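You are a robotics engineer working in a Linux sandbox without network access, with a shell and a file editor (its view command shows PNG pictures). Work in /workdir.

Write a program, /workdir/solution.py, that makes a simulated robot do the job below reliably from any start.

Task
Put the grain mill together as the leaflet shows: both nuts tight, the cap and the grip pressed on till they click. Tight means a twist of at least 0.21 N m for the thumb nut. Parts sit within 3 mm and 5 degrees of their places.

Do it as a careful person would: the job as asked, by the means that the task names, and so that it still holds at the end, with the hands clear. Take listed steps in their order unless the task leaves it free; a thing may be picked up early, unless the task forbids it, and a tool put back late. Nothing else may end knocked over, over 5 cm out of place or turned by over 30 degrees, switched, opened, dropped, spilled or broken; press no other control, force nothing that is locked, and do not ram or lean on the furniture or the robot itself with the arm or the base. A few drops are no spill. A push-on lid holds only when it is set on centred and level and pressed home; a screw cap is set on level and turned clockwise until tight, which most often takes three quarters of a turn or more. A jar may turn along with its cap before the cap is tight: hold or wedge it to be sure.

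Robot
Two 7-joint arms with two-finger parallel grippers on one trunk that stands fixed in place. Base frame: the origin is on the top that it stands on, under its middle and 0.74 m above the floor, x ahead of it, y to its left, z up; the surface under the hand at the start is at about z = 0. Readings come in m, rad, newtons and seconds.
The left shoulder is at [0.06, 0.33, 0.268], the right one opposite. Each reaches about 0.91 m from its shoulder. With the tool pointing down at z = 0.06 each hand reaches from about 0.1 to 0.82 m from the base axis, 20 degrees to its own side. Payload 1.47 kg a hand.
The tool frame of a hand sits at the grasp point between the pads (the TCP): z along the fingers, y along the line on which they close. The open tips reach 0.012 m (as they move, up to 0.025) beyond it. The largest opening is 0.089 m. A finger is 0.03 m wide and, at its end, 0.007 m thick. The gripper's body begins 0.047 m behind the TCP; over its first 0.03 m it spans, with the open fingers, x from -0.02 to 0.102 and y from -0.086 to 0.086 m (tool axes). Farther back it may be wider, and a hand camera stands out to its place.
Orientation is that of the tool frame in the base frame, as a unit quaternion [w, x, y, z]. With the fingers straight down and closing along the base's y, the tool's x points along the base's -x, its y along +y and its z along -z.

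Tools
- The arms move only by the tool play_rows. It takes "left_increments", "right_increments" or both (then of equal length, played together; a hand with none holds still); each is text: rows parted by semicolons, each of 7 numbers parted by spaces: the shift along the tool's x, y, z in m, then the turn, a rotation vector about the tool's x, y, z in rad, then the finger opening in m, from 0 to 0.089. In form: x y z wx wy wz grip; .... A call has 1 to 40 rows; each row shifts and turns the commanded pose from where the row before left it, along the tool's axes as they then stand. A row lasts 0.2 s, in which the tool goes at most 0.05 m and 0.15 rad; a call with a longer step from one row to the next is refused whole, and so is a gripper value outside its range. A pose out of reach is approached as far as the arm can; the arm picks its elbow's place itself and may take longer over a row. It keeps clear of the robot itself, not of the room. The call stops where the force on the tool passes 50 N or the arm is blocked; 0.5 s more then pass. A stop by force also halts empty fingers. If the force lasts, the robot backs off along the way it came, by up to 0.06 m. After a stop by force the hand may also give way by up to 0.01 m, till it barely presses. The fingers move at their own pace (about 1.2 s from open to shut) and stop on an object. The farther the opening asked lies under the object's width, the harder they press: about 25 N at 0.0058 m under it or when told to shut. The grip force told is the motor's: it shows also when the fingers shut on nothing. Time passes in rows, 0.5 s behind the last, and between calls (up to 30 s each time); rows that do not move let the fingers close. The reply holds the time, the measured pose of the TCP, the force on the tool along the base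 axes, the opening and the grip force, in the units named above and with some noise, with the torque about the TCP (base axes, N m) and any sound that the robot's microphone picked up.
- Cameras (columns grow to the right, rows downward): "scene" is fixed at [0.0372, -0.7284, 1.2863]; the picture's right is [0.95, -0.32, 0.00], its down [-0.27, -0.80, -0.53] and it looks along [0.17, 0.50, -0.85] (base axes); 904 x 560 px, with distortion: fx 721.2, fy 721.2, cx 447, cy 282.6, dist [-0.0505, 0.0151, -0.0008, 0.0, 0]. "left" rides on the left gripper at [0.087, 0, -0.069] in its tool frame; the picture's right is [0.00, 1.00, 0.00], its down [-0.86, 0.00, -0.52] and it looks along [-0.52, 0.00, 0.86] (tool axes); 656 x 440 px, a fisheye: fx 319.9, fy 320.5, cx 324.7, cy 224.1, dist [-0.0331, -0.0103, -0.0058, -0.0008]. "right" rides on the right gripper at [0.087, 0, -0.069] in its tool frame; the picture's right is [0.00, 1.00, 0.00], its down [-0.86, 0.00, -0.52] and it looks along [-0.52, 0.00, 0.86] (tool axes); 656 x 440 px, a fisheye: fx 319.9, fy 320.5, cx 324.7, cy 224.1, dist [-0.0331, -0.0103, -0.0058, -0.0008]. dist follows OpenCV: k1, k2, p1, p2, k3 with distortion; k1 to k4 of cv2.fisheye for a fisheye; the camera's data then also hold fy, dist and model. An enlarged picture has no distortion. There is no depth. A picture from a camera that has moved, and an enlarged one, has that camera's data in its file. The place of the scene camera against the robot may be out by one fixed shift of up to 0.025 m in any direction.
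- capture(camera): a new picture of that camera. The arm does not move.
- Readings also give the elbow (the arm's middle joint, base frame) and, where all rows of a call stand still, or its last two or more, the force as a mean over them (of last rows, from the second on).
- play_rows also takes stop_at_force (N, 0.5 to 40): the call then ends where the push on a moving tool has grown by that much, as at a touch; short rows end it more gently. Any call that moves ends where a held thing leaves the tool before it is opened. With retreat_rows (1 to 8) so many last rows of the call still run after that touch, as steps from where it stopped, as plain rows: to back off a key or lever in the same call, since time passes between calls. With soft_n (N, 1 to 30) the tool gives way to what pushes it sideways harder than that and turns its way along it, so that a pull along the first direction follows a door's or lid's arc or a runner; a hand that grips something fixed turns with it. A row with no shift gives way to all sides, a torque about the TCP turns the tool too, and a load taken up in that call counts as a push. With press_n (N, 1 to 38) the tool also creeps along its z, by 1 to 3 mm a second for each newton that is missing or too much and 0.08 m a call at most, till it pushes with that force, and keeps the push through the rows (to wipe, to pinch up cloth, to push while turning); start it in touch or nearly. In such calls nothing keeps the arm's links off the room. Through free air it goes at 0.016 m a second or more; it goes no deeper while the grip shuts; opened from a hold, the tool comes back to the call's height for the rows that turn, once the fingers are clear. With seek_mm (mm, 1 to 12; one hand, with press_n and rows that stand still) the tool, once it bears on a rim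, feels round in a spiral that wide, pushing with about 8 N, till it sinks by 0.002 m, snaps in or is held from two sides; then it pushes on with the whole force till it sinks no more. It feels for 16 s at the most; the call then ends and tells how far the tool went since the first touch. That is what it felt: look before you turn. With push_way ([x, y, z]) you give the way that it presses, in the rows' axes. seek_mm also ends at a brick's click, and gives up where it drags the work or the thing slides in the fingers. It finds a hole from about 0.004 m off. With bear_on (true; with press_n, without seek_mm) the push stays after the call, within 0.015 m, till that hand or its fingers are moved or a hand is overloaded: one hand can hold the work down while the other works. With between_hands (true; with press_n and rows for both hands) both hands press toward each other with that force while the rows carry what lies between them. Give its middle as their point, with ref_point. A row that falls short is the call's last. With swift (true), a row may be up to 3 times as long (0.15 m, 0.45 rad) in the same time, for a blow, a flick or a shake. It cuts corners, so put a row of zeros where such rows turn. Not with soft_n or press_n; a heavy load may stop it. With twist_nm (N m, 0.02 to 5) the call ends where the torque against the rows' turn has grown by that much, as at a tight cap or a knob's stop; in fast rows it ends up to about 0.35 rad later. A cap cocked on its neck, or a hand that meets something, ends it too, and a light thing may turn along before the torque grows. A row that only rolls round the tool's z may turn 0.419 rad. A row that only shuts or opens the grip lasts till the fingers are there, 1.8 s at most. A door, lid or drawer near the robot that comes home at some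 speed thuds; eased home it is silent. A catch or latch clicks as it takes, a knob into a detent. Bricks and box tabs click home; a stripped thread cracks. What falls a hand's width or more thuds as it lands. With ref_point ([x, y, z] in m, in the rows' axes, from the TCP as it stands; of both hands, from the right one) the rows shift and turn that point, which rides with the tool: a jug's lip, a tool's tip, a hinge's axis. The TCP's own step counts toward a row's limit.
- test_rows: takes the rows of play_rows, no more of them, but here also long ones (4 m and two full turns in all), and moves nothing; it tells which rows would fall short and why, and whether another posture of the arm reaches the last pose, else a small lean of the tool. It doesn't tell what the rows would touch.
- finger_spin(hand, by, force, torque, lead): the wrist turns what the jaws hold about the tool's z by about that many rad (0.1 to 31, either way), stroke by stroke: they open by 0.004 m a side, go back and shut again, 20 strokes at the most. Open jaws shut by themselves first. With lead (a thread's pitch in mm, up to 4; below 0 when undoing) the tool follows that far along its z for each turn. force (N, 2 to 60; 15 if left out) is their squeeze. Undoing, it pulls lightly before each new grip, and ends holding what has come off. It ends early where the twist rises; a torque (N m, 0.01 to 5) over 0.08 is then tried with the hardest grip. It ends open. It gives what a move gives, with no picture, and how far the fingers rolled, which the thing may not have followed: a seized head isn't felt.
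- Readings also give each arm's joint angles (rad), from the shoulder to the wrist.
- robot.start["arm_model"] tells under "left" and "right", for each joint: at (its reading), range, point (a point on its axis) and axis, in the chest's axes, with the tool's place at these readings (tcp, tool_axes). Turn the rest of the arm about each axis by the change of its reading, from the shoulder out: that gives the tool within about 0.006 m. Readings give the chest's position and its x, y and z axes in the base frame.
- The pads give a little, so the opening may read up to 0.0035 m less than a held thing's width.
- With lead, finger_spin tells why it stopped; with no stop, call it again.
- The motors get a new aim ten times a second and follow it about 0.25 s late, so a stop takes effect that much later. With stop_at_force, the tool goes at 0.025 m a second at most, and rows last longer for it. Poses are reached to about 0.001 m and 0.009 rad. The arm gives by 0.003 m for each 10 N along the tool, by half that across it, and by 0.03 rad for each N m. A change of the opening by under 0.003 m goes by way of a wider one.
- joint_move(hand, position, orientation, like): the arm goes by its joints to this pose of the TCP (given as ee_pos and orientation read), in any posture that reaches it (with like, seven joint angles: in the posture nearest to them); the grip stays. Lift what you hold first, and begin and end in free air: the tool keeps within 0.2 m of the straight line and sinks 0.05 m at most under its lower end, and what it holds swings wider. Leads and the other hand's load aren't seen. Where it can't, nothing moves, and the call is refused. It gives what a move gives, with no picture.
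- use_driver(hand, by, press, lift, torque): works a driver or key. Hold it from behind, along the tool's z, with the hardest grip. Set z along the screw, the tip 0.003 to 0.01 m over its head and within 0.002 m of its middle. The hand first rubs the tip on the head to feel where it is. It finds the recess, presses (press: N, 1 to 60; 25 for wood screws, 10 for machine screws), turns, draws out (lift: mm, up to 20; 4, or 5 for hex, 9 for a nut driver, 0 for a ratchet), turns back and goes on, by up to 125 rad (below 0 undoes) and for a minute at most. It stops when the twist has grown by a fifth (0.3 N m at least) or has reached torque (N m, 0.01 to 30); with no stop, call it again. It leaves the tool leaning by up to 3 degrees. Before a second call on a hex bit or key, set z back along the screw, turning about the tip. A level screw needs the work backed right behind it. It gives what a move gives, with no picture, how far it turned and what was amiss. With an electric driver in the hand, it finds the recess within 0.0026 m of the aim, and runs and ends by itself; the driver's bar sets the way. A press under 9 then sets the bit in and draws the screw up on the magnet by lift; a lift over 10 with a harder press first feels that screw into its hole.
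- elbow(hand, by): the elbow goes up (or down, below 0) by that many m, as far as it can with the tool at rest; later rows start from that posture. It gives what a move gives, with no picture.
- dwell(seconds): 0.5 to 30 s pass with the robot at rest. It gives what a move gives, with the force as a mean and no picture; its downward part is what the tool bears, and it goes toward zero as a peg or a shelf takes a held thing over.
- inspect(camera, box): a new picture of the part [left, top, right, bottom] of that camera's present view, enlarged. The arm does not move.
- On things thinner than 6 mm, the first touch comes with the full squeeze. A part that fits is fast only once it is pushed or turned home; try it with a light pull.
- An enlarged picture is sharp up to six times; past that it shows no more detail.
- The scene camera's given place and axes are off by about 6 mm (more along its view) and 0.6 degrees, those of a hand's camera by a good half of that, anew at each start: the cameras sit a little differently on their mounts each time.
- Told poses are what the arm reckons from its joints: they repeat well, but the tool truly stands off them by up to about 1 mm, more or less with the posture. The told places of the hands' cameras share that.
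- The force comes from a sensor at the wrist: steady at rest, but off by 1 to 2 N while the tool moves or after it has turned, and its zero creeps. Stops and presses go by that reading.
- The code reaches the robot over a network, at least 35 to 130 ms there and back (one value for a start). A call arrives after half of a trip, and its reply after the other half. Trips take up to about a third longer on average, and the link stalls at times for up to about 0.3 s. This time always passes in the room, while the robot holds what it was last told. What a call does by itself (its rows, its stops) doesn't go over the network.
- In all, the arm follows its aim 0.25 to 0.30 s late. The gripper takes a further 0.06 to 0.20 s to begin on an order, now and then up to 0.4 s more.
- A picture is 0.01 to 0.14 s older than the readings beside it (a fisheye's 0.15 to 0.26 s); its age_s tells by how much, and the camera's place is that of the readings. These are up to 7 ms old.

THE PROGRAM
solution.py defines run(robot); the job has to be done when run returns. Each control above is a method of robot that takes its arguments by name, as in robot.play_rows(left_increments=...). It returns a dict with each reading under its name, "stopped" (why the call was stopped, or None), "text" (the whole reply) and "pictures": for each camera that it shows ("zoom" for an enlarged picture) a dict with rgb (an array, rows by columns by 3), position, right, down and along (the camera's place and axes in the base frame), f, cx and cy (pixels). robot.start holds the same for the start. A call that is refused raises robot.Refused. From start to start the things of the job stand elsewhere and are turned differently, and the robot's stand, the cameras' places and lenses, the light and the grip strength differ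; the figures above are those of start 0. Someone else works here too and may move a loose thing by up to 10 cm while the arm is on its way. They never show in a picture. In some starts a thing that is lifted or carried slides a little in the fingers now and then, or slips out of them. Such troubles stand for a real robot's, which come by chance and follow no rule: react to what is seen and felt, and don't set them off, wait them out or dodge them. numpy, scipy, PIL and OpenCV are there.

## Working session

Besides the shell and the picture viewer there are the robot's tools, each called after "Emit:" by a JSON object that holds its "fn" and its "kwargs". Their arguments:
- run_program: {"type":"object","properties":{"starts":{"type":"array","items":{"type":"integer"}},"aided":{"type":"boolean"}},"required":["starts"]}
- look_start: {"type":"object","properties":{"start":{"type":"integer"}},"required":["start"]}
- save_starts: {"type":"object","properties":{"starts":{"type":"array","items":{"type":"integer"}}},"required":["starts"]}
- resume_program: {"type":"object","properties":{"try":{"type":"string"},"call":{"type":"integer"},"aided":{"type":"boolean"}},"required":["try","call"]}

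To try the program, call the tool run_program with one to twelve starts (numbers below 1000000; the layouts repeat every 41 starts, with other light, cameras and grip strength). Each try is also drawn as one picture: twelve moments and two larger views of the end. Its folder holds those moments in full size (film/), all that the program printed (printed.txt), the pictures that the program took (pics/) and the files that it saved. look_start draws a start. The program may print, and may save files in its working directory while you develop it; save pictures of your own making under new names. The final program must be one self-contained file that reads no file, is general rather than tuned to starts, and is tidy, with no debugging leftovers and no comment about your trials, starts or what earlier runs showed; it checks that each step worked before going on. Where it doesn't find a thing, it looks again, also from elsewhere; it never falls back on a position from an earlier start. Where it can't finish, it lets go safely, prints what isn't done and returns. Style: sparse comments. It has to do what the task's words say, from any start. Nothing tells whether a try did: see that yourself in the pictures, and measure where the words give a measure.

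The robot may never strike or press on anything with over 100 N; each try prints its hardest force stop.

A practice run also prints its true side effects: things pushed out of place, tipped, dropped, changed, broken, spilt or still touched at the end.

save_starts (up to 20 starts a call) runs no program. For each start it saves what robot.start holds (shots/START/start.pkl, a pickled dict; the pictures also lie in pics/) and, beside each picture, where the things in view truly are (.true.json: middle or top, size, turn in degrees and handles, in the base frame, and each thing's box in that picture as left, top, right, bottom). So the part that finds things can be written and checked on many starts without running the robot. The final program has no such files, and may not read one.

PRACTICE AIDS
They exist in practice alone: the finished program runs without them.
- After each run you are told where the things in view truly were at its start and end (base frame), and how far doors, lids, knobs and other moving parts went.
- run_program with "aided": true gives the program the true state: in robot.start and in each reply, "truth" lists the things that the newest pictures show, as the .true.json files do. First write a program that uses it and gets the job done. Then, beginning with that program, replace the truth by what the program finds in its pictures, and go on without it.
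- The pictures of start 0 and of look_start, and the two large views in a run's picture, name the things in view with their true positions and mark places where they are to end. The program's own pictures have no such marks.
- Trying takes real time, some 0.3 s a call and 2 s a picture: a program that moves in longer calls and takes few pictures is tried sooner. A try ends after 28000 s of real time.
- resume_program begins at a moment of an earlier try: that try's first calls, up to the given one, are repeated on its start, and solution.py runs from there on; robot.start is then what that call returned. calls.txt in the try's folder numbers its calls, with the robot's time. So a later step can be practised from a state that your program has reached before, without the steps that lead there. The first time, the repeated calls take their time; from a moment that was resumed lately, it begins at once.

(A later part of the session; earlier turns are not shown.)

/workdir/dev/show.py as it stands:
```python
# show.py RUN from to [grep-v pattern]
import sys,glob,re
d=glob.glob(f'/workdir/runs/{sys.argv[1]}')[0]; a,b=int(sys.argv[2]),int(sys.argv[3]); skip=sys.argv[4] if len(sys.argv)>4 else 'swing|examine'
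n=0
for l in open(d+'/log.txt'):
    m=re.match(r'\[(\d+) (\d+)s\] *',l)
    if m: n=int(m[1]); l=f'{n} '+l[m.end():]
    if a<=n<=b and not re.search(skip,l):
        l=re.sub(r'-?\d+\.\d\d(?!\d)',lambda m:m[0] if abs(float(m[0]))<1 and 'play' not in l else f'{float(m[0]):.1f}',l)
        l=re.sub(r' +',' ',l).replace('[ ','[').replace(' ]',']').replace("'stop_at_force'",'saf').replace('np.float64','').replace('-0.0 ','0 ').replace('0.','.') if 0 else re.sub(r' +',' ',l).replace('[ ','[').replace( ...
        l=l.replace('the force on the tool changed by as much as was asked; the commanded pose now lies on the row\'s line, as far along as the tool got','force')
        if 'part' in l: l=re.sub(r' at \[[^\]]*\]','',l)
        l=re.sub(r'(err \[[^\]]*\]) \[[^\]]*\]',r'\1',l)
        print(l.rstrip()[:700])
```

```bash
cd /workdir; for s in 41 44 46 47 48 49 50 51; do echo == $s; grep -E 'TROUBLE|REFUSED|leant|LOSE|VERIFY|thud|FAIL' runs/022_start$s/log.txt | cut -c1-200 | head -20; done; tail -30 runs/022_start41/log.txt | cut -c1-260
```

```text
== 41
[126 227s] TROUBLE bearing bush Lost('it is no longer where it was') ['fetch', 'pick', 'take', 'track']
[131 234s] LOSE bearing bush
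[153 284s] VERIFY bearing bush 0.93 (324.87 274.19 0.28 h0.8 l0.0) TRUE off [-0.  0. -0.] tilt 0
[174 334s] REFUSED play_rows row 1 steps farther than a row can; nothing moved
== 44
[89 184s] TROUBLE meal drawer Lost('it lies where no hand can take it') ['fit_drawer', 'fetch', 'make_room', 'nudge']
[96 198s] LOSE meal drawer
[108 223s] VERIFY meal drawer 0.76 (455.16 268.54 0.70 h75.0 l0.2) TRUE off [-0. -1. -0.] tilt 0
[131 333s] TROUBLE meal drawer Lost('it lies where no hand can take it') ['fit_drawer', 'fetch', 'make_room', 'nudge']
[136 341s] LOSE meal drawer
[148 366s] VERIFY meal drawer 0.76 (445.63 213.89 0.99 h78.1 l0.1) TRUE off [-1.  0.  0.] tilt 0
[155 412s] TROUBLE meal drawer Lost('it lies where no hand can take it') ['fit_drawer', 'fetch', 'make_room', 'nudge']
[161 420s] LOSE meal drawer
[173 442s] VERIFY meal drawer 0.80 (451.88 241.56 1.06 h78.5 l0.1) TRUE off [-0. -0.  0.] tilt 0
[179 488s] TROUBLE meal drawer Lost('it lies where no hand can take it') ['fit_drawer', 'fetch', 'make_room', 'nudge']
[184 495s] LOSE meal drawer
[196 519s] VERIFY meal drawer 0.77 (440.17 185.89 1.00 h80.2 l0.2) TRUE off [-1. -0.  0.] tilt 0
[203 568s] TROUBLE meal drawer Lost('it lies where no hand can take it') ['fit_drawer', 'fetch', 'make_room', 'nudge']
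[209 576s] LOSE meal drawer
[221 601s] VERIFY meal drawer 0.76 (441.83 211.72 0.94 h76.5 l0.1) TRUE off [-1. -0.  0.] tilt 0
[228 648s] TROUBLE meal drawer Lost('it lies where no hand can take it') ['fit_drawer', 'fetch', 'make_room', 'nudge']
[234 656s] LOSE meal drawer
[246 679s] VERIFY meal drawer 0.79 (450.59 234.82 1.14 h82.7 l0.2) TRUE off [-1.  0.  0.] tilt 0
[252 728s] TROUBLE meal drawer Lost('it lies where no hand can take it') ['fit_drawer', 'fetch', 'make_room', 'nudge']
[257 736s] LOSE meal drawer
== 46
[256 432s] TROUBLE stone case Lost('it is no longer where it was') ['fetch', 'make_room', 'move_aside', 'pick', 'take', 'track']
[261 438s] LOSE stone case
[271 457s] VERIFY stone case 0.79 (335.78 203.74 0.10 h83.5 l0.2) TRUE off [-0.  2.  0.] tilt 0
== 47
[65 94s] VERIFY meal drawer 0.80 (370.74 101.94 1.00 h-141.1 l0.1) TRUE off [1. 0. 0.] tilt 0
[102 144s] VERIFY thumb nut 0.47 (375.24 -72.09 0.54 h-6.2 l0.0) TRUE off [ 0. -0. -0.] tilt 0
[150 236s] TROUBLE meal drawer Trouble('it did not go in to its stop') ['fit_drawer', 'push_home']
[163 261s] TROUBLE meal drawer Trouble('it did not go in to its stop') ['fit_drawer', 'push_home']
== 48
[58 79s] VERIFY crank 0.60 (366.33 -329.99 2.61 h-84.3 l14.0) TRUE off [-3. -1. -5.] tilt 20
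[93 140s] TROUBLE meal drawer Lost('the fingers did not close on it') ['fit_drawer', 'move_aside', 'pick', 'take']
[99 147s] LOSE bed stone
[119 186s] VERIFY bed stone 0.94 (118.90 20.98 0.64 h129.2 l0.1) TRUE off [-0. -0.  1.] tilt 0
== 49
[52 77s] VERIFY thumb nut 0.88 (341.04 -95.34 0.43 h0.6 l0.0) TRUE off [ 1.  1. -1.] tilt 0
[238 437s] TROUBLE runner stone Lost('it is no longer where it was') ['fetch', 'pick', 'take', 'track']
[243 445s] LOSE runner stone
[256 470s] VERIFY runner stone 0.78 (273.28 451.73 0.17 h7.5 l0.0) TRUE off [-1. -0. -0.] tilt 0
== 50
[55 80s] VERIFY crank 0.53 (329.87 -388.97 2.63 h177.4 l14.0) TRUE off [-5. -1. -5.] tilt 20
[93 136s] TROUBLE meal drawer Lost('it is no longer where it was') ['fit_drawer', 'fetch', 'pick', 'take', 'track']
[98 144s] LOSE meal drawer
[111 170s] VERIFY meal drawer 0.71 (574.95 103.72 1.22 h-72.6 l0.0) TRUE off [1. 1. 0.] tilt 0
== 51
[51 74s] VERIFY rack 0.56 (349.23 -422.13 0.56 h-89.1 l0.0) 
[53 79s] VERIFY crank grip 0.60 (184.12 -335.95 0.04 h-0.0 l0.0) TRUE off [ 0.  0. -0.] tilt 0
    methods.get(part.name, self.insert)(goal.arm, part, course)
    ~~~~~~~~~~~~~~~~~~~~~~~~~~~~~~~~~~~^^^^^^^^^^^^^^^^^^^^^^^^
  File "solution.py", line 1875, in insert
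    self.lower(arm, part, course)
    ~~~~~~~~~~^^^^^^^^^^^^^^^^^^^
  File "solution.py", line 1864, in lower
    if self.sink(arm, part, course) < goal + 1.5:
       ~~~~~~~~~^^^^^^^^^^^^^^^^^^^
  File "solution.py", line 1847, in sink
    arm.follow([course(h) @ inv(arm.hold) for h in heights[1:]], stop_at_force=5)
    ~~~~~~~~~~^^^^^^^^^^^^^^^^^^^^^^^^^^^^^^^^^^^^^^^^^^^^^^^^^^^^^^^^^^^^^^^^^^^
  File "solution.py", line 954, in follow
    return all(self.play(poses[max(0, end - 40):end], **options) for end in range(first, len(poses) + 1, 40))
  File "solution.py", line 954, in <genexpr>
    return all(self.play(poses[max(0, end - 40):end], **options) for end in range(first, len(poses) + 1, 40))
               ~~~~~~~~~^^^^^^^^^^^^^^^^^^^^^^^^^^^^^^^^^^^^^^^^
  File "solution.py", line 2148, in new
    r = old(*a, **k)
  File "solution.py", line 936, in play
    self.read(self.robot.play_rows(**self.rows(poses), **options))
              ~~~~~~~~~~~~~~~~~~~~^^^^^^^^^^^^^^^^^^^^^^^^^^^^^^^
  File "solution.py", line 2125, in call
    r = f(**k)
           ~~~~~~~~~~~~^^
Refused: row 1 steps farther than a row can; nothing moved
```

```bash
cd /workdir; cat src/f_arm.py src/g_room.py
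```

```text
# ---------------------------------------------------------------- the arms

class Lost(Trouble):
    """A part is not where it was thought to be."""


# link, centre in the zero posture (from the right shoulder) and radius of the balls that fill an arm
LINK_BALLS = np.array([
    (0, 0, 0, 0, 56), (1, 0, 72, 0, 56), (1, 0, 72, 80, 55), (1, 0, 20, 150, 55), (2, 0, -10, 215, 54),
    (2, 10, -50, 265, 54), (2, 52, -72, 293, 52), (3, 52, 0, 293, 52), (3, 10, -72, 340, 50),
    (3, -25, -55, 390, 48), (3, -25, 0, 395, 50), (3, -25, 0, 465, 48), (4, -25, -30, 530, 38),
    (4, -25, -58, 580, 36), (4, -25, -52, 635, 46), (5, -25, 10, 635, 50), (5, -101, 0, 625, 48),
    (5, -101, 0, 690, 45), (5, -101, 0, 725, 42)], float)
HAND_BALLS = np.array([(0, -45, -50, 45), (0, 45, -50, 45), (88, 0, -84, 24)], float)
BALL_RADII = np.r_[LINK_BALLS[:, 4], HAND_BALLS[:, 3]]


class Arm:
    """One arm: its readings, its camera and its plain moves."""

    def __init__(self, robot, side):
        self.robot, self.side, self.sign = robot, side, 1 if side == 'left' else -1
        self.chain = Chain(robot.start, side)
        self.load, self.grasp, self.hold, self.clamp, self.heard = None, None, None, None, ''
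        self.read(robot.start)
        self.aim, self.grip, self.trail = self.pose.copy(), OPEN, []
        self.mount, self.base = MOUNT.copy(), None
        self.lens = robot.start['pictures'][side]
        self.cast = colour_cast(self.lens['rgb'])
        self.ball_links = np.r_[LINK_BALLS[:, 0].astype(int), 6, 6, 6]
        zero = self.chain.links(np.zeros(7))[0]
        centres = [apply(inv(zero[link]), self.chain.shoulder + centre * (1, -self.sign, 1))
                   for link, centre in zip(self.ball_links, LINK_BALLS[:, 1:4])]
        self.ball_centres = np.vstack([centres, apply(self.chain.tool, HAND_BALLS[:, :3])])

    def balls(self, q):
        links = self.chain.links(q)[:, self.ball_links]
        return (links[..., :3, :3] @ self.ball_centres[:, :, None])[..., 0] + links[..., :3, 3]

    def read(self, reply):
        self.reply = reply
        self.pose = shift(*np.multiply(reply[self.side + '_ee_pos'], 1000))
        self.pose[:3, :3] = Rotation.from_quat(np.roll(reply[self.side + '_orientation'], -1)).as_matrix()
        self.q = np.array(reply[self.side + '_joint angles'])
        self.width = 1000 * reply[self.side + '_grip_width']
        self.force = np.array(reply[self.side + '_contact_force'])
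        self.torque = reply[self.side + '_ft_torque'][2]
        self.heard += str(reply.get('heard', ''))

    def capture(self):
        time.sleep(0.2)
        return View(self.robot.capture(camera=self.side)['pictures'][self.side], self)

    def zoom(self, point, radius):
        local = apply(inv(self.pose @ self.mount), point)
        size = np.array(self.lens['rgb'].shape[1::-1])
        half = np.clip(self.lens['f'] * np.arctan2(radius, norm(local)), 40, size[0] / 2)
        half = np.minimum(half, size / 2)
        centre = project(self.lens, local).clip(half, size - half)
        time.sleep(0.2)
        box = [int(v) for v in (*(centre - half), *(centre + half))]
        return View(self.robot.inspect(camera=self.side, box=box)['pictures']['zoom'], self)

    def arrive(self, aim):
        """Notes where a call has left the hand, and whether it still has its load."""
        miss, give = self.pose[:3, 3] - aim[:3, 3], 0.8 + 0.3 * norm(self.force)
        self.aim = shift(*miss - miss.clip(-give, give)) @ aim if norm(miss) < 5 else self.pose.copy()
        if self.load:
            self.load.pose = self.pose @ self.hold
            if abs(self.width - self.clamp) > 3 or 'left the tool' in str(self.reply['stopped']):
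                self.load.pose = None
                self.load.lose()
                self.load = None
                raise Lost('it slipped out of the fingers')

    def rows(self, poses):
        steps = [inv(a) @ b for a, b in zip([self.aim, *poses], poses)]
        rows = [(*step[:3, 3] / 1000, *np.radians(rotvec(step)), self.grip / 1000) for step in steps]
        return {self.side + '_increments': ';'.join(' '.join(f'{value:.6f}' for value in row) for row in rows)}

    def line(self, goals, step):
        poses = [self.aim]
        for goal, length in zip(goals, np.broadcast_to(step, len(goals))):
            poses += between(poses[-1], goal, length)
        return poses[1:]

    def reaches(self, *goals):
        return 'fall short' not in self.robot.test_rows(**self.rows(self.line(goals, 30)[:40]))['text']

    def play(self, poses, **options):
        """Plays one row to each pose. False if a touch that was waited for ended the call."""
        self.trail.append(self.aim)
        self.read(self.robot.play_rows(**self.rows(poses), **options))
        stopped = self.reply['stopped']
        if 'press_n' in options or stopped and 'twist_nm' in options:
            self.arrive(self.pose.copy())
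        elif stopped:
            self.arrive(min([self.aim, *self.line(poses, 0.2)], key=lambda pose: norm(pose - self.pose)))
        else:
            self.arrive(poses[-1])
        short = 'out of reach' in self.reply['text'] and norm(self.pose - poses[-1]) > 5
        if short or (stopped and not options):
            raise Trouble(f'the {self.side} arm was held up')
        return not stopped

    def move(self, *goals, step=35.0, **options):
        return self.follow(self.line(goals, step), **options)

    def follow(self, poses, **options):
        first = (len(poses) - 1) % 40 + 1
        return all(self.play(poses[max(0, end - 40):end], **options) for end in range(first, len(poses) + 1, 40))

    def retreat(self):
        """Goes back up the way it came down."""
        for pose in self.trail[::-1]:
            if pose[2, 3] > self.aim[2, 3] - 2 and norm(pose[:3, 3] - self.aim[:3, 3]) > 5:
                self.move(pose, step=12 if self.load else 25)
        self.trail = []

        self.grip = float(np.clip(opening, 0, OPEN))
        self.play([self.aim])

    def press(self, force, poses=None, **options):
        """Pushes straight down while it goes through the poses."""
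        self.play(poses or [self.aim] * 4, press_n=force, push_way=(-self.aim[2, :3]).tolist(), **options)

    def roll(self, angle, step=22.0, pitch=0.0, **options):
        angles = np.linspace(0, angle, max(1, int(np.ceil(abs(angle) / step))) + 1)[1:]
        return self.play([self.aim @ shift(z=pitch * a / 360) @ turn(z=a) for a in angles], **options)

    def swing(self, pose, q):
        quaternion = np.roll(Rotation.from_matrix(pose[:3, :3]).as_quat(), 1)
        try:
            self.read(self.robot.joint_move(hand=self.side, position=(pose[:3, 3] / 1000).tolist(),
                                            orientation=quaternion.tolist(), like=q.tolist()))
        except self.robot.Refused:
            return False
        self.trail = []
        self.arrive(self.pose.copy() if self.reply['stopped'] else pose)
        if self.reply['stopped']:
            raise Trouble(f'the {self.side} arm was held up')
        return True


def between(start, goal, step):
    """Poses along the straight way, at most step and 8 degrees apart."""
    way, spin = goal[:3, 3] - start[:3, 3], rotvec(inv(start) @ goal)
    n = int(max(1, np.ceil(norm(way) / step), np.ceil(norm(spin) / 8)))
    return [shift(*way * k) @ start @ turn(*spin * k) for k in np.arange(1, n + 1) / n]


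# ---------------------------------------------------------------- the room

SWIVELS = np.array([0, 0.3, -0.3, 0.6, -0.6, 1, -1])
CRUISE = 275  # height of the tool between two places


def distances(points, obstacles, limit):
    """How far each point is from the nearest obstacle, up to limit."""
    nearest = np.full(len(points), float(limit))
    low, high = points.min(0), points.max(0)
    for shape, pose in obstacles:
        middle = apply(pose, shape.middle)
        if norm(middle - middle.clip(low, high)) < shape.radius + limit:
            local = (points - pose[:3, 3]) @ pose[:3, :3]
            near = np.maximum(shape.low - local, local - shape.high).max(1) < nearest
            if near.any():
                nearest[near] = np.minimum(nearest[near], shape.distance(local[near]))
    return nearest


def robot_stand(arms):
    pole = Shape().drum(50, 0, 85).box((-135, 65), both(30), (80, 102))
    shapes = [pole.solid(np.vstack([ring(20, 100), ring(20, 900, -143)]))]
    for x, y, _ in (arm.chain.shoulder for arm in arms):
        shapes.append(Shape().drum(64, 0, 12, x, y).drum(48, 12, 215, x, y)
                      .box((x - 85, x), (y - 25, y + 25), (0, 70)))
    return [(shape, np.eye(4)) for shape in shapes]


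def keep_out(arms):
    """The zones round its own stand into which the robot refuses to put a hand."""
    column, clamp = Shape().drum(68, 0, 180).drum(96, 180, 340), Shape().box((-145, 76), both(41), (70, 113))
    return [(clamp, np.eye(4)), *((column, shift(*arm.chain.shoulder[:2])) for arm in arms)]


def raised(pose, height):
    return shift(z=max(0.0, height - pose[2, 3])) @ pose


@dataclass(eq=False)
class Stance:
    """A way down to a piece of work: tool poses from the highest on, and the joint angles at the highest."""
    cost: float
    arm: Arm
    leg: np.ndarray
    q: np.ndarray


def cheapest(stances):
    best = min(stances, key=lambda stance: stance.cost, default=None)
    if best is None or best.cost == np.inf:
        raise Trouble('no free way to it')
    return best


class Room:
    """What stands where, and the arms' ways among it."""

    def __init__(self, robot):
        self.arms = [Arm(robot, side) for side in ('left', 'right')]
        self.mill, self.rack = make_mill(), make_rack()
        self.parts = [make_drawer(), make_bush(), make_bed(), make_spindle(), make_runner(), make_worm(),
                      make_case(), make_hopper(), *map(make_pillar, RODS), make_bridge(), *map(make_nut, RODS),
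                      make_crank(), make_cap(), make_grip()]
        self.fixtures, self.keep_out = robot_stand(self.arms), keep_out(self.arms)
        self.corner, self.random = np.array([2000.0, 2000.0]), np.random.default_rng(0)
        self.active, self.stance, self.dead_ends = self.arms[0], None, []

    def part(self, name):
        return next(part for part in self.parts if part.name == name)

    def seat(self, part):
        crank = self.part('crank')
        swung = heading(crank.pose) - heading(self.mill.pose) if part.name == 'crank grip' and crank.fitted else 0
        return self.mill.pose @ turn(z=swung) @ part.seat

    def on_course(self, part, pose):
        """True if the part, at this pose, is on its seat or has begun to go onto it."""
        if part.seat is None:
            return False
        x, y, z = (inv(self.seat(part)) @ pose)[:3, 3]
        if part.name == 'meal drawer':
            return abs(x) < 6 and -105 < y < 5 and abs(z) < 5
        return np.hypot(x, y) < 6 and -5 < z < part.gates[0] + 3 and lean(pose) < 10

    def assembly(self):
        return [self.mill, *(part for part in self.parts if part.fitted)]

    def loose(self):
        held = [arm.load for arm in self.arms]
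        return [part for part in self.parts if part.pose is not None and not part.fitted and part not in held]

    def obstacles(self, *ignored):
        ignored += tuple(arm.load for arm in self.arms)
        return self.fixtures + [(thing.shape, thing.pose) for thing in (self.mill, self.rack, *self.parts)
                                if thing.pose is not None and thing not in ignored]

    def floor(self, point):
        """The height of the table, rack or mill under the point."""
        heights = np.array([0, 8, DECK])
        ground = [(thing.shape, thing.pose) for thing in (self.mill, self.rack) if thing.pose is not None]
        return heights[np.sum(distances(corners(*point[:2, None], (4, 50)), ground, 1) < 0)]

    def other(self, arm):
        return self.arms[arm is self.arms[0]]

    def rest(self, arm):
        """Where the arm waits while the other one works."""
        x, y, _ = arm.chain.shoulder
        out = min(250 * arm.sign, self.corner[1] - 160 - y)
        pose = hand_at((x + 210, y + out, 460 - 0.25 * abs(out)), 180)
        return Stance(0, arm, pose[None], arm.chain.postures(pose[None], 0)[0][0])

    def hand_gaps(self, tools, cloud, obstacles, limit=15):
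        points = np.vstack([apply(tool, cloud) for tool in tools])
        return distances(points, obstacles, limit).reshape(len(tools), -1).min(1)

    def arm_gaps(self, arm, q, other_q):
        """For each posture, the gap between the arm's links and all else."""
        balls, others = arm.balls(q), self.other(arm).balls(other_q)[0]
        gaps = distances(balls[:, 2:-3].reshape(-1, 3), self.obstacles(), 130).reshape(len(balls), -1)
        gaps = np.minimum(gaps, balls[:, 2:-3, 2]) - BALL_RADII[2:-3]
        mutual = norm(balls[:, :, None] - others, axis=3) - BALL_RADII - BALL_RADII[:, None]
        own = norm(balls[:, 14:, None] - balls[:, None, :4], axis=3) - BALL_RADII[:4] - BALL_RADII[14:, None]
        return np.min([gaps.min(1), mutual.min((1, 2)) - 10, own.min((1, 2)) - 35], axis=0)

    def stances(self, arm, legs, costs=0.0):
        """For each leg, the best posture in which the arm can follow it."""
        legs, costs = np.array(legs), np.zeros(len(legs)) + costs
        for tried in self.dead_ends:
            apart = norm((legs[:, -1] - tried.leg[-1]) * (60, 60, 60, 1), axis=(1, 2))
            costs += 8 * ramp(apart, 60, 20) * (tried.arm is arm)
        stances = [Stance(np.inf, arm, leg, None) for leg in legs]
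        open_legs = np.flatnonzero(costs < np.inf)
        if not len(open_legs):
            return stances
        poses, swivel = np.repeat(legs[open_legs], len(SWIVELS), 0), np.tile(SWIVELS, len(open_legs))
        waiting = self.rest(self.other(arm)).q
        q, slack = arm.chain.postures(poses[:, -1], swivel)
        gap = self.arm_gaps(arm, q, waiting)
        rising = list(poses.swapaxes(0, 1))[-2::-1]
        if len(rising) > 1:
            rising[-1:] = np.linspace(*rising[-2:], 4)[1:]
        for pose in rising:
            lower, (q, more) = q, arm.chain.solve(pose, q, 10, keep_swivel=False)
            smooth = (abs(q - lower).max(1) < 2) & (abs(q - lower)[:, 4] < 0.9) & (abs(q[:, 4]) < 2)
            slack = np.minimum(slack, np.where(smooth, more, -1))
            gap = np.minimum(gap, self.arm_gaps(arm, q, waiting))
        wrist = poses[:, -1, :2, 3] - 247 * poses[:, -1, :2, 2] - arm.chain.shoulder[:2]
        cost = (1.5 * abs(swivel) + 0.15 * abs(q[:, 6]) + 4 * ramp(slack, 0.6, 0.1) + 4 * ramp(gap, 60, 10)
                + 3 * ramp(abs(norm(wrist, axis=1) - 390), 80, 350) + 4 * ramp(abs(q[:, :5:2]), 1.3, 2.5).sum(1))
        cost = np.where((slack > 0.08) & (gap > 10), cost, np.inf).reshape(len(open_legs), -1)
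        for i, row, postures in zip(open_legs, cost, q.reshape(len(open_legs), -1, 7)):
            stances[i] = Stance(costs[i] + row.min(), arm, legs[i], postures[row.argmin()])
        return stances

    def crowding(self, leg, opening, obstacles):
        """The cost of the hand's nearness to the obstacles along a leg."""
        cloud, obstacles = gripper(opening).cloud, obstacles + self.keep_out
        tools = (tool for upper, lower in zip(leg[-2::-1], leg[::-1]) for tool in between(lower, upper, 6))
        tool, least = leg[-1], 12 * (apply(leg[-1], cloud)[:, 2].min() > 0.3)
        while tool is not None and least > 0.3:
            gap = self.hand_gaps([tool], cloud, obstacles, 50)[0]
            tool, least = next(itertools.islice(tools, max(0, int(gap / 6)), None), None), min(least, gap)
        return 8 * ramp(least, 12, 0) ** 2 if least > 0.3 else np.inf

    def screened(self, hand, point, obstacles):
        """True if something stands between the hand's camera and the point."""
        return distances(np.linspace(apply(hand, MOUNT[:3, 3]), point, 40), obstacles, 1).min() < 0

    def scraping(self, leg, cloud, obstacles):
        """The same for a held part, which may touch things where the leg ends."""
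        tools = [tool for upper, lower in zip(leg, leg[1:]) for tool in between(upper, lower, 18)]
        gaps = self.hand_gaps(tools, cloud, obstacles, 30)
        cost = 3 * ramp(gaps.min(), 8, 0) + 3 * ramp(gaps[0], 30, 10)
        return cost if gaps.min() > min(1, gaps[-1] - 1) else np.inf

    def sweep(self, arm, start, goal):
        """Tool poses and joint angles of an even move of the joints."""
        count = int((abs(goal - start) * (1, 1, 1, 1, 0.6, 0.6, 0.25)).max() / 0.06) + 3
        q = np.linspace(start, goal, count)
        return arm.chain.forward(q)[0], q

    def clearances(self, arm, q):
        """For each posture in mid-air, the gaps round the hand, round the columns and round the links."""
        tools, cloud = arm.chain.forward(q)[0], gripper(round(arm.width)).cloud[::4]
        if arm.load:
            cloud = np.vstack([cloud, apply(arm.hold, arm.load.shape.cloud[::3])])
        low = (tools[:, 2, :3] @ cloud.T).min(1) + tools[:, 2, 3]
        return np.array([np.minimum(self.hand_gaps(tools, cloud, self.obstacles(), 40), low - 70),
                         self.hand_gaps(tools, cloud, self.keep_out, 25) + 15, self.arm_gaps(arm, q, self.other(arm).q)])

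    def passable(self, arm, start, goal):
        clearances = self.clearances(arm, self.sweep(arm, start, goal)[1])
        return all(gaps.min() > min(25, gaps[0] - 3, gaps[-1] - 3) for gaps in clearances)

    def route(self, arm, goal, detour=False):
        """Postures to pass on the way to goal: the shortest free path through a cloud of random ones."""
        if not detour and self.passable(arm, arm.q, goal):
            return []
        blend = self.random.uniform(-0.4, 1.4, (500, 1)).clip(0, 1)
        vias = arm.q + blend * (goal - arm.q) + self.random.normal(0, (0.6, 0.4, 0.4, 0.4, 0.3, 0.3, 0.3), (500, 7))
        vias = vias.clip(arm.chain.low + 0.15, arm.chain.high - 0.15)
        nodes = np.vstack([arm.q, goal, vias[(self.clearances(arm, vias) > 35).all(0) & (vias[:, 3] > 0.8)][:70]])
        lengths = (norm(nodes[:, None] - nodes, axis=2) + 0.5) ** 1.2
        lengths[0, 1] = lengths[1, 0] = np.inf
        free = functools.lru_cache(None)(lambda a, b: self.passable(arm, nodes[a], nodes[b]))
        for _ in range(600):
            following, path = dijkstra(lengths, indices=1, return_predecessors=True)[1], [0]
            while following[path[-1]] >= 0:
                path.append(following[path[-1]])
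            blocked = [edge for edge in zip(path, path[1:]) if not free(*edge)]
            if path[-1] == 1 and not blocked:
                return nodes[path[1:-1]]
            for a, b in blocked:
                lengths[a, b] = lengths[b, a] = np.inf
        raise Trouble(f'the {arm.side} arm finds no way')

    def swing(self, arm, goal, pose=None, splits=4):
        """Moves by the joints, in pieces short enough for the tool to keep near a straight line."""
        tools, q = self.sweep(arm, arm.q, goal)
        way = tools[:, :3, 3]
        bulge = norm(way - np.linspace(way[0], way[-1], len(way)), axis=1).max()
        straight = bulge < 130 and way[:, 2].min() > way[[0, -1], 2].min() - 30
        if straight and arm.swing(tools[-1] if pose is None else pose, goal):
            return True
        halves = (q[len(q) // 2], None), (goal, pose)
        return splits > 0 and all(self.swing(arm, *half, splits - 1) for half in halves)

    def travel(self, stance):
        arm = stance.arm
        if abs(arm.q - stance.q).max() < 0.1 and norm(arm.pose[:3, 3] - stance.leg[0][:3, 3]) < 3:
            return
        for attempt in range(4):
            route = self.route(arm, stance.q, attempt > 0)
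            if all(self.swing(arm, q) for q in route) and self.swing(arm, stance.q, stance.leg[0]):
                return
            arm.move(shift(z=30 * (arm.aim[2, 3] < 420)) @ arm.aim, stop_at_force=8)
        raise Trouble(f'the {arm.side} arm cannot go there')

    def go(self, stance):
        """Brings the stance's arm to the top of its leg, with the other one out of the way."""
        self.travel(self.rest(self.other(stance.arm)))
        self.active, self.stance = stance.arm, stance
        self.dead_ends.append(stance)
        self.travel(stance)
        if len(stance.leg) > 2 and not stance.arm.reaches(*stance.leg[1:], *stance.leg[1::-1]):
            raise Trouble('the hand cannot get there')
        return self.dead_ends.pop().arm
```

```bash
cd /workdir; python dev/show.py 022_start41 153 176 | cut -c1-330
```

```text
153 judge bearing bush 0.93 [0.93 0.19 0.27] [0.01 0.03 1.0]
153 judge bearing bush 0.93 [0.92 0.19 0.26] [0.01 0.03 1.1]
153 triang bearing bush (323.9 274.0 0.02 h-0.2 l0.0) 0.93 (324.9 274.2 0.28 h0.8 l0.0)
153 judge bearing bush 0.93 [0.93 0.19 0.26] [0.01 0.03 1.0]
153 judge bearing bush 0.93 [0.9 0.2 0.24] [0.01 0.03 1.2]
153 triang bearing bush (324.0 274.0 0.06 h-0.2 l0.0) 0.93 (324.9 274.2 0.31 h1.0 l0.0)
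153 judge bearing bush 0.31 [-0.09 0.18 -0.36] [0.97 0. 0.]
153 judge bearing bush 0.32 [-0.09 0.19 -0.35] [0.97 0. 0.]
153 triang bearing bush (335.4 271.0 10.8 h9.8 l90.0) 0.32 (335.6 270.7 10.9 h-20.4 l90.0)
153 judge bearing bush 0.32 [-0.1 -0.3 -0.05] [0. -0.01 7.5]
153 judge bearing bush 0.33 [-0.08 -0.3 -0.05] [-0. 0. 8.1]
153 triang bearing bush (321.5 275.7 22.9 h179.8 l180.0) 0.33 (321.6 275.4 23.0 h171.7 l180.0)
153 judge bearing bush 0.33 [-0.07 -0.25 -0.13] [-0.37 -0.01 0.09]
153 judge bearing bush 0.32 [-0.06 -0.28 -0.17] [-0.88 -0. 0.22]
153 triang bearing bush (333.7 270.0 7.5 h156.6 l76.0) 0.33 (333.9 270.2 7.6 h157.0 l76.0)
153 VERIFY bearing bush 0.93 (324.9 274.2 0.28 h0.8 l0.0) TRUE off [-0. 0. -0.] tilt 0
153 ===== bearing bush
153 PLAN bearing bush ('left', 22, 0, 4, 8, -179, 165)
156 judge bearing bush 0.47 [-0.04 -0.17 -0.06] [0. -0. 0.17]
156 judge bearing bush 0.25 [1.6 0.7 0.07] [-0. -0. -0.1]
156 judge bearing bush 0.46 [-0.01 2.3 -0.06] [-0.01 -0. -11.7]
156 judge bearing bush 0.47 [-2.2 1.1 -0.07] [-0.01 -0. -12.5]
156 judge bearing bush 0.48 [-2.2 -1.4 -0.07] [0.01 -0. 13.4]
156 judge bearing bush 0.47 [-0.08 -2.6 -0.06] [0.01 -0. 12.7]
156 judge bearing bush 0.23 [1.6 -1.1 0.06] [0. -0. -0.04]
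156 track bearing bush (324.9 274.3 0.21 h179.2 l0.0) TRUE off [-0. 0. -0.] tilt 0
157 play left 7 {} True at [324.2 274.4 83.1] err [-0.8 0.1 -0.2] F [-0.1 0.1 -0.2] w 34.0
158 judge bearing bush 0.83 [0.52 0.19 -0.13] [0. -0.02 -0.16]
158 track bearing bush (324.4 274.2 0.07 h179.0 l0.1) TRUE off [-1. 0. -0.] tilt 0
159 play left 12 {saf: 6} True at [324. 274.1 38.1] err [-0.4 -0.1 -0.1] F [0. 0. 0.] w 34.0
160 play left 1 {} True at [323.9 274.1 38.1] err [-0.5 -0.1 -0.1] F [-0.1 0.1 0.] w 21.2
161 play left 13 {} True err [-1.2 0.2 -0.9] F [0.1 0. -0.6] w 21.2 part [-239.2 -34.1 258.8] [-0.2 -0.5 -89.2]
165 sight_load 0.85 [0.52 0.11 0.08] [0.1 -0.03 -0.] w 21.2
166 play left 5 {} True err [-0.2 -0.2 -0.0] F [-0.3 -0.2 -0.8] w 21.2 part [0.2 -0.1 90.0] [0.0 0.1 -105.0]
167 sight_mill 0.73 [0.62 -0.65 -0.12] [0. -0.02 -0.07]
168 sight_load 0.83 [0.61 0.15 0.07] [0.21 -0.16 0.] w 21.2
169 . play_rows {saf: 5} stopped in row 13 (left hand): force
169 play left 20 {saf: 5} False err [0.1 -0.8 15.4] F [-0.3 0.2 0.8] w 21.2 part [0.7 0.1 62.0] [-0.1 0.3 -105.0]
170 sight_load 0.84 [0.68 0.17 0.01] [0.23 -0.1 0.] w 21.2
171 . play_rows {'press_n': 8, 'seek_mm': 3} the left tool went since the first touch: [0.0013, 0.0014, -0.0088] | stopped in row 4 (left hand): it sank and bears again, or is held from two sides; the commanded pose is now the measured one
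171 play left 4 {'press_n': 8, 'seek_mm': 3} False err [2.1 0.1 -9.0] F [-0.1 -0.2 0.2] w 21.2 part [-0.2 1.9 53.2] [-0.4 -0.2 -105.0]
172 . play_rows {saf: 5} stopped in row 4 (left hand): force
172 play left 5 {saf: 5} False err [1.7 0.2 6.] F [2.8 -0.2 -0.4] w 21.2 part [-0.1 2.0 53.2] [0.3 0.3 -104.9]
173 sight_load 0.73 [3.5 0.1 -0.17] [0.17 -8.9 -0.08] w 21.2
174 . play_rows {'press_n': 8, 'seek_mm': 3} the left tool went since the first touch: [-0.0014, -0.0001, -0.0034] | stopped in row 4 (left hand): it sank and bears again, or is held from two sides; the commanded pose is now the measured one
174 play left 4 {'press_n': 8, 'seek_mm': 3} False err [-1.6 -0.1 -3.7] F [1.1 0.3 1.3] w 21.2 part [-1.0 -2.6 49.9] [-8.2 -6.0 -104.2]
174 REFUSED play_rows row 1 steps farther than a row can; nothing moved
174 Traceback (most recent call last):
 File "solution.py", line 2240, in run
 job.assemble()
 ~~~~~~~~~~~~^^
 File "solution.py", line 2067, in assemble
 self.fit_part(part)
 ~~~~~~~~~~~~~^^^^^^
 File "solution.py", line 2212, in fit_part
 return old_fit(j, part)
 File "solution.py", line 2034, in fit_part
 methods.get(part.name, self.insert)(goal.arm, part, course)
 ~~~~~~~~~~~~~~~~~~~~~~~~~~~~~~~~~~~^^^^^^^^^^^^^^^^^^^^^^^^
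 File "solution.py", line 1875, in insert
 self.lower(arm, part, course)
 ~~~~~~~~~~^^^^^^^^^^^^^^^^^^^
 File "solution.py", line 1864, in lower
 if self.sink(arm, part, course) < goal + 1.5:
 ~~~~~~~~~^^^^^^^^^^^^^^^^^^^
 File "solution.py", line 1847, in sink
 arm.follow([course(h) @ inv(arm.hold) for h in heights[1:]], stop_at_force=5)
 ~~~~~~~~~~^^^^^^^^^^^^^^^^^^^^^^^^^^^^^^^^^^^^^^^^^^^^^^^^^^^^^^^^^^^^^^^^^^^
 File "solution.py", line 954, in follow
 return all(self.play(poses[max(0, end - 40):end], **options) for end in range(first, len(poses) + 1, 40))
 File "solution.py", line 954, in <genexpr>
 return all(self.play(poses[max(0, end - 40):end], **options) for end in range(first, len(poses) + 1, 40))
 ~~~~~~~~~^^^^^^^^^^^^^^^^^^^^^^^^^^^^^^^^^^^^^^^^
 File "solution.py", line 2148, in new
 r = old(*a, **k)
 File "solution.py", line 936, in play
 self.read(self.robot.play_rows(**self.rows(poses), **options))
 ~~~~~~~~~~~~~~~~~~~~^^^^^^^^^^^^^^^^^^^^^^^^^^^^^^^
 File "solution.py", line 2125, in call
 r = f(**k)
 ~~~~~~~~~~~~^^
Refused: row 1 steps farther than a row can; nothing moved
```

```bash
cd /workdir; python dev/show.py 022_start47 125 185 | cut -c1-300
```

```text
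125 play left 7 {} True at [360.8 114.2 72.7] err [-0.3 0.2 -0.8] F [0.1 -0.6 -0.2] w 88.8
126 judge meal drawer 0.77 [0.08 0.97 -0.79] [-0.02 -0.01 -0.02]
126 track meal drawer (370.9 101.7 0.43 h-141.1 l0.1) TRUE off [1. -0. -0.] tilt 0
127 play left 12 {saf: 6} True at [361.6 113.2 27.2] err [0.0 -0.1 -0.5] F [0. 0.5 -0.1] w 88.8
128 play left 1 {} True at [361.6 113.2 27.4] err [0.0 -0.1 -0.3] F [0. 0.9 0.7] w 80.8
129 play left 13 {} True err [-0.6 0.1 -0.2] F [0.2 0.1 -1.] w 80.8 part [-166.8 112.1 259.8] [-0.1 -0.0 -51.0]
132 sight_mill 0.89 [0.06 -0.13 0.04] [0. 0. 0.06]
133 sight_load 0.76 [-0.6 -0.04 0.02] [0.05 -0.09 0.14] w 80.8
134 play left 5 {} True err [-0.2 0.8 -0.4] F [-0.2 0.5 -1.5] w 80.8 part [-0.8 -128.9 82.7] [0.1 0.0 -0.1]
135 sight_load 0.73 [-0.55 -0.04 0.05] [0.16 -0.11 0.14] w 80.8
136 play left 11 {saf: 6} True err [-0.1 0.2 0.1] F [0.3 -0.2 -0.8] w 80.8 part [-0.3 -128.8 28.1] [0.1 0.3 -0.1]
137 play left 7 {saf: 10} True err [-0. 0.3 0.1] F [-0.3 -0.2 -0.5] w 80.8 part [-0.3 -125.7 8.9] [0.1 0.1 -0.1]
138 play left 18 {saf: 6} True err [-0.7 -0.3 0.3] F [0.3 0.2 -0.9] w 80.8 part [0.2 -73.3 9.1] [0.1 0.1 -0.1]
139 play left 1 {} True at [170.1 -65.4 36.4] err [-0.6 -0.2 0.3] F [0.4 0. -0.2] w 88.8
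140 play left 5 {} True at [169.7 -64.6 81.5] err [-0.9 0.5 0.4] F [0.2 0.3 -0.2] w 88.8
141 play left 3 {} True at [113.3 -64.4 110.3] err [-1.4 0.8 0.0] F [0.3 0.3 -0.4] w 88.8
142 play left 7 {} True at [117.2 -64.9 265.5] err [-0.4 0.1 0.2] F [0.5 0.2 -0.3] w 88.8
145 play left 6 {} True at [102.7 -64.7 80.5] err [-0.6 0.2 0.2] F [0.4 0.4 -0.3] w 20.0
146 play left 8 {saf: 6} True at [103.6 -64.9 45.8] err [0.3 0.0 0.5] F [-0.5 -0.2 -0.3] w 20.0
147 play left 1 {} True at [103.6 -65. 45.7] err [0.3 -0.1 0.4] F [-0.3 -0.2 -0.2] w 8.0
148 play left 28 {saf: 8} True at [174.2 -65.9 45.8] err [-4.1 -0.9 0.5] F [-7.6 -0.9 0.5] w 8.0
149 play left 1 {} True at [174.2 -65.9 45.7] err [-3.1 -0.9 0.4] F [0.2 0.2 -0.3] w 20.0
150 play left 6 {} True at [169.7 -65.1 90.2] err [2.6 -0.1 -0.1] F [-0.1 0.8 0.] w 20.0
150 TROUBLE meal drawer Trouble('it did not go in to its stop') ['fit_drawer', 'push_home']
151 play left 1 {} True at [169.7 -65. 89.9] err [1.0 0.0 -0.4] F [-0.1 0.3 -0.3] w 32.0
152 play left 8 {} True at [103.6 -64.9 275.2] err [0.5 0.3 0.2] F [0.2 0. 0.] w 32.0
153 play left 1 {} True at [103.9 -64.8 275.2] err [0.8 0.4 0.2] F [0. 0.2 0.1] w 88.8
153 ===== meal drawer
158 play right 6 {} True at [103.7 -65.5 80.7] err [0.1 -0.5 0.3] F [0.2 -0.3 0.1] w 20.0
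159 play right 8 {saf: 6} True at [104.2 -65.4 45.2] err [0.6 -0.4 -0.2] F [-0.2 0. 0.2] w 20.0
160 play right 1 {} True at [104.2 -65.4 45.2] err [0.6 -0.4 -0.2] F [-0.2 -0.1 0.1] w 0.0
161 . play_rows {saf: 8} stopped in row 13 (right hand): force
161 play right 28 {saf: 8} False at [156.2 -65.3 45.5] err [-22.4 -0.4 0.1] F [-1.2 0.6 0.3] w 0.0
162 play right 1 {} True at [156.2 -65.4 45.4] err [-0.0 -0.5 0.0] F [-0.1 0.1 -0.2] w 20.0
163 play right 6 {} True at [148.6 -65.8 90.5] err [0.4 -0.9 0.1] F [0.1 0.1 -0.4] w 20.0
163 TROUBLE meal drawer Trouble('it did not go in to its stop') ['fit_drawer', 'push_home']
164 play right 1 {} True at [148.7 -65.7 90.4] err [0.5 -0.8 0.0] F [0.2 0.1 -0.1] w 32.0
165 play right 8 {} True at [103.1 -66.2 275.5] err [-0.1 -1.0 0.5] F [0.1 0.1 -0.3] w 32.0
166 play right 1 {} True at [103.3 -66.1 275.3] err [0.1 -0.8 0.3] F [0. 0. -0.2] w 88.8
166 ===== meal drawer
172 play left 6 {} True at [83.3 -65.4 92.4] err [-0.4 -0.5 -0.4] F [-0.1 -0.1 0.1] w 0.0
173 play left 7 {saf: 6} True at [83.5 -65.5 57.8] err [-0.2 -0.6 0.0] F [0. 0.3 0.] w 0.0
174 play left 1 {} True at [83.5 -65.5 58.] err [-0.2 -0.6 0.2] F [0.3 0.4 0.4] w 0.0
175 . play_rows {saf: 8} stopped in row 24 (left hand): force
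175 play left 30 {saf: 8} False at [157.9 -65.5 57.4] err [-11.8 -0.5 -0.4] F [-1.2 0. -0.4] w 0.0
176 play left 1 {} True at [157.9 -65.5 57.4] err [-0.0 -0.5 -0.4] F [-1.4 0.1 -0.2] w 0.0
177 play left 6 {} True at [150. -65.2 102.5] err [0.1 -0.2 -0.3] F [0. 0.3 -0.5] w 0.0
179 play left 5 {} True at [149.9 -64.6 274.8] err [-0.0 0.4 -0.2] F [0.2 -0.3 -0.4] w 0.0
180 play left 1 {} True at [150. -64.8 274.8] err [0.1 0.2 -0.2] F [0.1 0. -0.6] w 88.8
181 sight_fitted meal drawer 0.75 [0.04 -2.8 7.8] [0.49 -0.42 0.22]
181 ===== bearing bush
181 PLAN bearing bush None
181 PLAN bearing bush ('left', 22, 0, 1, 8, 155, 165)
185 judge bearing bush 0.84 [1.1 1.0 0.06] [0.01 -0.01 -0.23]
185 track bearing bush (179.1 -282.1 0.06 h-153.6 l0.0) TRUE off [-1. -1. -0.] tilt 0
```

```bash
cd /workdir; python dev/show.py 022_start44 40 112 'joint_move|inspect' | cut -c1-260
```

```text
40 examine crank grip (236.6 -47.6 0.00 h0.0 l0.0) 0.68 (236.5 -47.9 -0.01 h2.2 l0.0)
41 examine crank (357.3 -334.1 2.7 h91.9 l14.0) 0.65 (355.9 -329.4 3.1 h85.0 l14.0)
42 examine rack (239.2 -218.9 0.00 h-93.3 l0.0) 0.71 (240.3 -218.1 1.1 h-91.7 l0.0)
43 examine feed worm (356.9 -261.8 0.00 h0.0 l0.0) 0.22 (360.3 -265.4 -0.01 h1.1 l0.0)
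44 examine bed stone (112.0 -191.8 0.00 h0.0 l0.0) 0.17 (112.9 -192.0 -0.03 h0.9 l0.0)
45 examine meal drawer (212.3 -287.9 0.00 h-94.7 l0.0) 0.16 (215.9 -285.9 -0.06 h-91.7 l0.0)
46 examine meal drawer (260.2 -291.1 0.00 h88.4 l0.0) 0.14 (261.9 -287.2 -0.03 h88.4 l0.0)
47 examine runner stone (180.6 -306.6 0.00 h9.0 l0.0) 0.14 (180.2 -306.0 -0.04 h7.6 l0.0)
48 examine meal drawer (236.6 -271.7 0.00 h176.8 l0.0) 0.14 (244.3 -269.0 -0.04 h-1.8 l0.0)
49 examine runner stone (258.9 -288.4 0.00 h0.0 l0.0) 0.19 (258.0 -297.0 -0.04 h23.5 l0.0)
50 examine runner stone (201.6 -305.2 0.00 h0.0 l0.0) 0.14 (200.5 -304.2 -0.03 h47.2 l0.0)
51 swing left True [114. -31. 328.] q [1.2 -0.45 0.01 2.2 0.27 1.3 -1.4] dq 0.01
53 examine thumb nut (97.0 -116.6 0.00 h0.0 l0.0) 0.84 (96.6 -114.5 0.17 h-10.7 l0.0)
54 examine thumb nut (21.4 -125.0 0.00 h0.0 l0.0) 0.63 (21.5 -123.6 0.14 h-6.9 l0.0)
55 examine grain hopper (195.3 -258.3 0.00 h0.0 l0.0) 0.20 (201.5 -261.1 0.06 h-0.0 l0.0)
56 examine bed stone (106.8 -189.4 0.00 h0.0 l0.0) 0.14 (107.2 -190.1 -0.07 h0.2 l0.0)
57 examine runner stone (178.2 -174.0 0.00 h27.0 l0.0) 0.16 (182.1 -167.4 0.01 h56.1 l0.0)
58 examine bed stone (125.0 -176.8 0.00 h85.3 l0.0) 0.15 (125.1 -176.9 0.04 h85.4 l0.0)
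59 examine bed stone (25.6 -127.8 0.00 h132.6 l0.0) 0.11 (24.5 -118.3 0.01 h-175.5 l0.0)
60 swing left True [378. 45. 340.] q [0.75 -0.18 -0.02 1.9 -0. 1.4 -1.4] dq 0.02
62 examine bearing bush (302.6 44.0 0.00 h0.0 l0.0) 0.90 (301.9 45.1 -0.02 h-0.1 l0.0)
63 examine meal drawer (430.3 216.9 0.00 h82.1 l0.0) 0.74 (432.0 221.5 -0.76 h85.5 l0.1)
64 swing left True [270. 516. 413.] q [-0.73 -0.61 -0. 2.0 0. 1.7 -0.72] dq 0.0
65 swing right True [448. -235. 338.] q [0.06 -0.25 0. 2.0 0.32 1.4 -1.4] dq 0.0
66 swing right True [207. 118. 279.] q [0.88 -0.02 0.1 2.0 0.65 1.3 -1.9] dq 0.1
68 examine feed worm (-45.9 226.6 0.00 h0.0 l0.0) 0.77 (-44.5 226.6 -0.18 h2.5 l0.0)
69 examine bed stone (227.2 307.8 0.00 h94.7 l0.0) 0.93 (228.2 307.1 0.55 h105.2 l0.0)
70 examine stone case (203.2 405.4 0.00 h5.6 l0.0) 0.23 (198.5 414.6 -0.00 h106.3 l0.0)
71 swing right True [449. -248. 339.] q [0. -0.26 0.03 2.0 0.3 1.4 -1.4] dq 0.03
72 swing right True [270. -580. 398.] q [-0.87 -0.47 -0. 2. 0. 1.6 -0.87] dq 0.0
73 swing left True [306. 415. 328.] q [-0.26 -0.52 -0.01 2.2 -0.07 1.7 -0.26] dq 0.01
75 examine stone case (200.7 452.9 0.00 h0.0 l0.0) 0.78 (197.8 451.0 -0.19 h98.4 l0.1)
76 swing left True [418. 335. 340.] q [-0.02 -0.41 0. 2.1 0. 1.4 -0.02] dq 0.01
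78 examine grain hopper (500.4 410.4 0.00 h0.0 l0.0) 0.96 (497.5 409.1 -0.14 h0.0 l0.0)
79 swing left True [116. 515. 328.] q [-0.99 -0.89 0.01 2.4 -0.22 1.7 2.1] dq 0.01
81 examine runner stone (-4.0 420.2 0.00 h27.0 l0.0) 0.72 (-3.2 421.2 0.13 h22.8 l0.0)
81 ===== meal drawer
81 PLAN meal drawer None
81 PLAN meal drawer None
81 PLAN meal drawer None
81 PLAN meal drawer None
81 PLAN meal drawer None
81 PLAN meal drawer None
81 PLAN meal drawer None
81 PLAN meal drawer None
81 PLAN meal drawer None
81 PLAN meal drawer None
81 PLAN meal drawer None
81 PLAN meal drawer None
81 PLAN meal drawer None
81 PLAN meal drawer None
81 PLAN meal drawer None
81 PLAN meal drawer None
81 PLAN meal drawer None
81 PLAN meal drawer None
82 swing left True [270. 516. 413.] q [-0.72 -0.61 -0.01 2.0 -0. 1.7 -0.72] dq 0.01
83 swing right True [314. -261. 197.] q [0.26 -0.15 -0.08 2.3 0.08 1.6 -1.5] dq 0.01
84 swing right True [393. 155. 275.] q [0.93 0.4 0.04 1.4 -0.02 1.4 -1.6] dq 0.05
86 play right 1 {} True at [393.9 154.4 274.9] err [0.6 -0.3 -0.1] F [0.1 0.1 0.4] w 0.0
87 play right 6 {} True at [392.7 155.4 68.9] err [-0.6 0.7 0.1] F [0.3 0.3 0.2] w 0.0
88 play right 37 {saf: 5} True at [435.2 216.9 33.8] err [0.8 0.7 0.0] F [-0.1 -0.1 0.1] w 0.0
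89 play right 5 {} True at [435. 217. 79.2] err [0.6 0.8 0.4] F [-0.1 -0.4 -0.3] w 0.0
89 TROUBLE meal drawer Lost('it lies where no hand can take it') ['fit_drawer', 'fetch', 'make_room', 'nudge']
90 play right 1 {} True at [434.9 217.1 79.3] err [0.5 0.9 0.5] F [-0.1 -0.2 -0.1] w 12.2
91 play right 9 {} True at [393.9 155.6 274.5] err [0.6 0.9 -0.5] F [0.2 0.2 -0.5] w 12.2
92 play right 1 {} True at [394.2 155.5 275.4] err [0.9 0.8 0.4] F [-0.2 0. -0.1] w 88.5
93 swing right True [267. -98. 277.] q [0.47 -0.06 0.19 2.0 0.21 1.8 -1.3] dq 0.18
94 swing right True [270. -580. 398.] q [-0.87 -0.48 -0.01 2.0 0. 1.6 -0.88] dq 0.01
95 swing left True [435. 217. 300.] q [0.28 -0.29 0.01 2.1 0. 1.3 -0.23] dq 0.01
96 judge meal drawer 0.05 [-0.3 -0.43 -0.05] [0. -0. 0.55]
96 judge meal drawer 0.04 [-0.09 0.05 -0.04] [0. -0. 0.85]
96 judge meal drawer 0.04 [-0.31 0.33 0.02] [-0. 0. 0.88]
96 judge meal drawer 0.04 [0.44 -0.07 0.02] [0.01 -0. -0.54]
96 judge meal drawer 0.03 [0.06 -0.06 0.03] [0. -0. 0.34]
96 judge meal drawer 0.04 [0.59 -0.03 0.05] [0.01 -0. -0.69]
96 judge meal drawer 0.04 [-0.02 0.34 -0.] [0.01 0. 0.98]
96 examine meal drawer (432.0 221.5 0.11 h85.5 l0.1) 0.08 (442.9 227.2 0.20 h72.1 l0.1)
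96 LOSE meal drawer
97 swing left True [435. 217. 340.] q [0.28 -0.29 0.01 2.0 0.01 1.4 -0.23] dq 0.01
99 examine meal drawer (455.0 264.3 0.00 h77.5 l0.0) 0.78 (456.1 268.2 0.34 h75.1 l0.1)
99 identify meal drawer 0.78 (456.1 268.2 0.34 h75.1 l0.1)
100 examine meal drawer (242.4 47.5 62.0 h86.6 l0.0) 0.19 (239.4 44.8 62.3 h-90.4 l0.1)
100 identify meal drawer 0.19 (239.4 44.8 62.3 h-90.4 l0.1)
101 examine meal drawer (242.3 140.7 62.0 h91.1 l0.0) 0.18 (239.7 142.9 62.2 h-89.9 l0.1)
101 identify meal drawer 0.18 (239.7 142.9 62.2 h-89.9 l0.1)
102 examine meal drawer (432.0 221.5 0.11 h85.5 l0.1) 0.10 (445.7 229.6 0.39 h-105.3 l0.1)
102 identify meal drawer 0.10 (445.7 229.6 0.39 h-105.3 l0.1)
103 swing left True [469. 265. 260.] q [0.15 -0.2 0.01 2.2 0. 1.2 -0.37] dq 0.01
104 examine meal drawer (456.1 268.2 0.34 h75.1 l0.1) 0.77 (454.8 268.1 0.48 h75.1 l0.1)
105 swing left True [467. 265. 260.] q [0.11 -0.21 0.05 2.2 0.01 1.2 1.7] dq 0.05
107 swing left True [467. 265. 260.] q [0.23 -0.21 -0.07 2.2 -0.01 1.2 -2.5] dq 0.07
108 judge meal drawer 0.76 [0.53 -0.35 0.57] [-0.06 0.04 -0.09]
108 judge meal drawer 0.76 [0.55 -0.24 0.22] [-0.03 0.03 -0.09]
108 triang meal drawer (454.8 268.1 0.48 h75.1 l0.1) 0.76 (455.2 268.5 0.70 h75.0 l0.2)
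108 VERIFY meal drawer 0.76 (455.2 268.5 0.70 h75.0 l0.2) TRUE off [-0. -1. -0.] tilt 0
108 ===== meal drawer
108 PLAN meal drawer None
108 PLAN meal drawer None
108 PLAN meal drawer None
108 PLAN meal drawer None
108 PLAN meal drawer None
108 PLAN meal drawer None
108 PLAN meal drawer None
108 PLAN meal drawer None
108 PLAN meal drawer None
108 PLAN meal drawer None
108 PLAN meal drawer None
108 PLAN meal drawer None
108 PLAN meal drawer None
108 PLAN meal drawer None
108 PLAN meal drawer None
108 PLAN meal drawer None
108 PLAN meal drawer None
108 PLAN meal drawer None
108 PLAN meal drawer None
108 PLAN meal drawer None
108 PLAN meal drawer None
108 PLAN meal drawer None
108 PLAN meal drawer None
108 PLAN meal drawer None
108 PLAN meal drawer None
108 PLAN meal drawer None
108 PLAN meal drawer None
108 PLAN meal drawer None
108 PLAN meal drawer None
108 PLAN meal drawer None
108 PLAN meal drawer None
108 PLAN meal drawer None
108 PLAN meal drawer None
108 PLAN meal drawer None
108 PLAN meal drawer None
108 PLAN meal drawer None
108 PLAN meal drawer None
108 PLAN grain hopper ('left', 9, 26, 0, 0, -165, -150)
109 swing left True [447. 459. 306.] q [-0.43 -0.36 -0.1 2.2 0.43 1.2 0.1] dq 0.01
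111 judge grain hopper 0.95 [-0.43 -0.68 0.28] [0.01 0.01 -0.07]
111 track grain hopper (498.3 409.3 0.29 h135.0 l0.0) TRUE off [-1. -1. 0.] tilt 0
112 play left 7 {} True at [447.5 458.9 86.6] err [-0.8 -0.5 -0.6] F [0. -2.3 0.6] w 20.9
```

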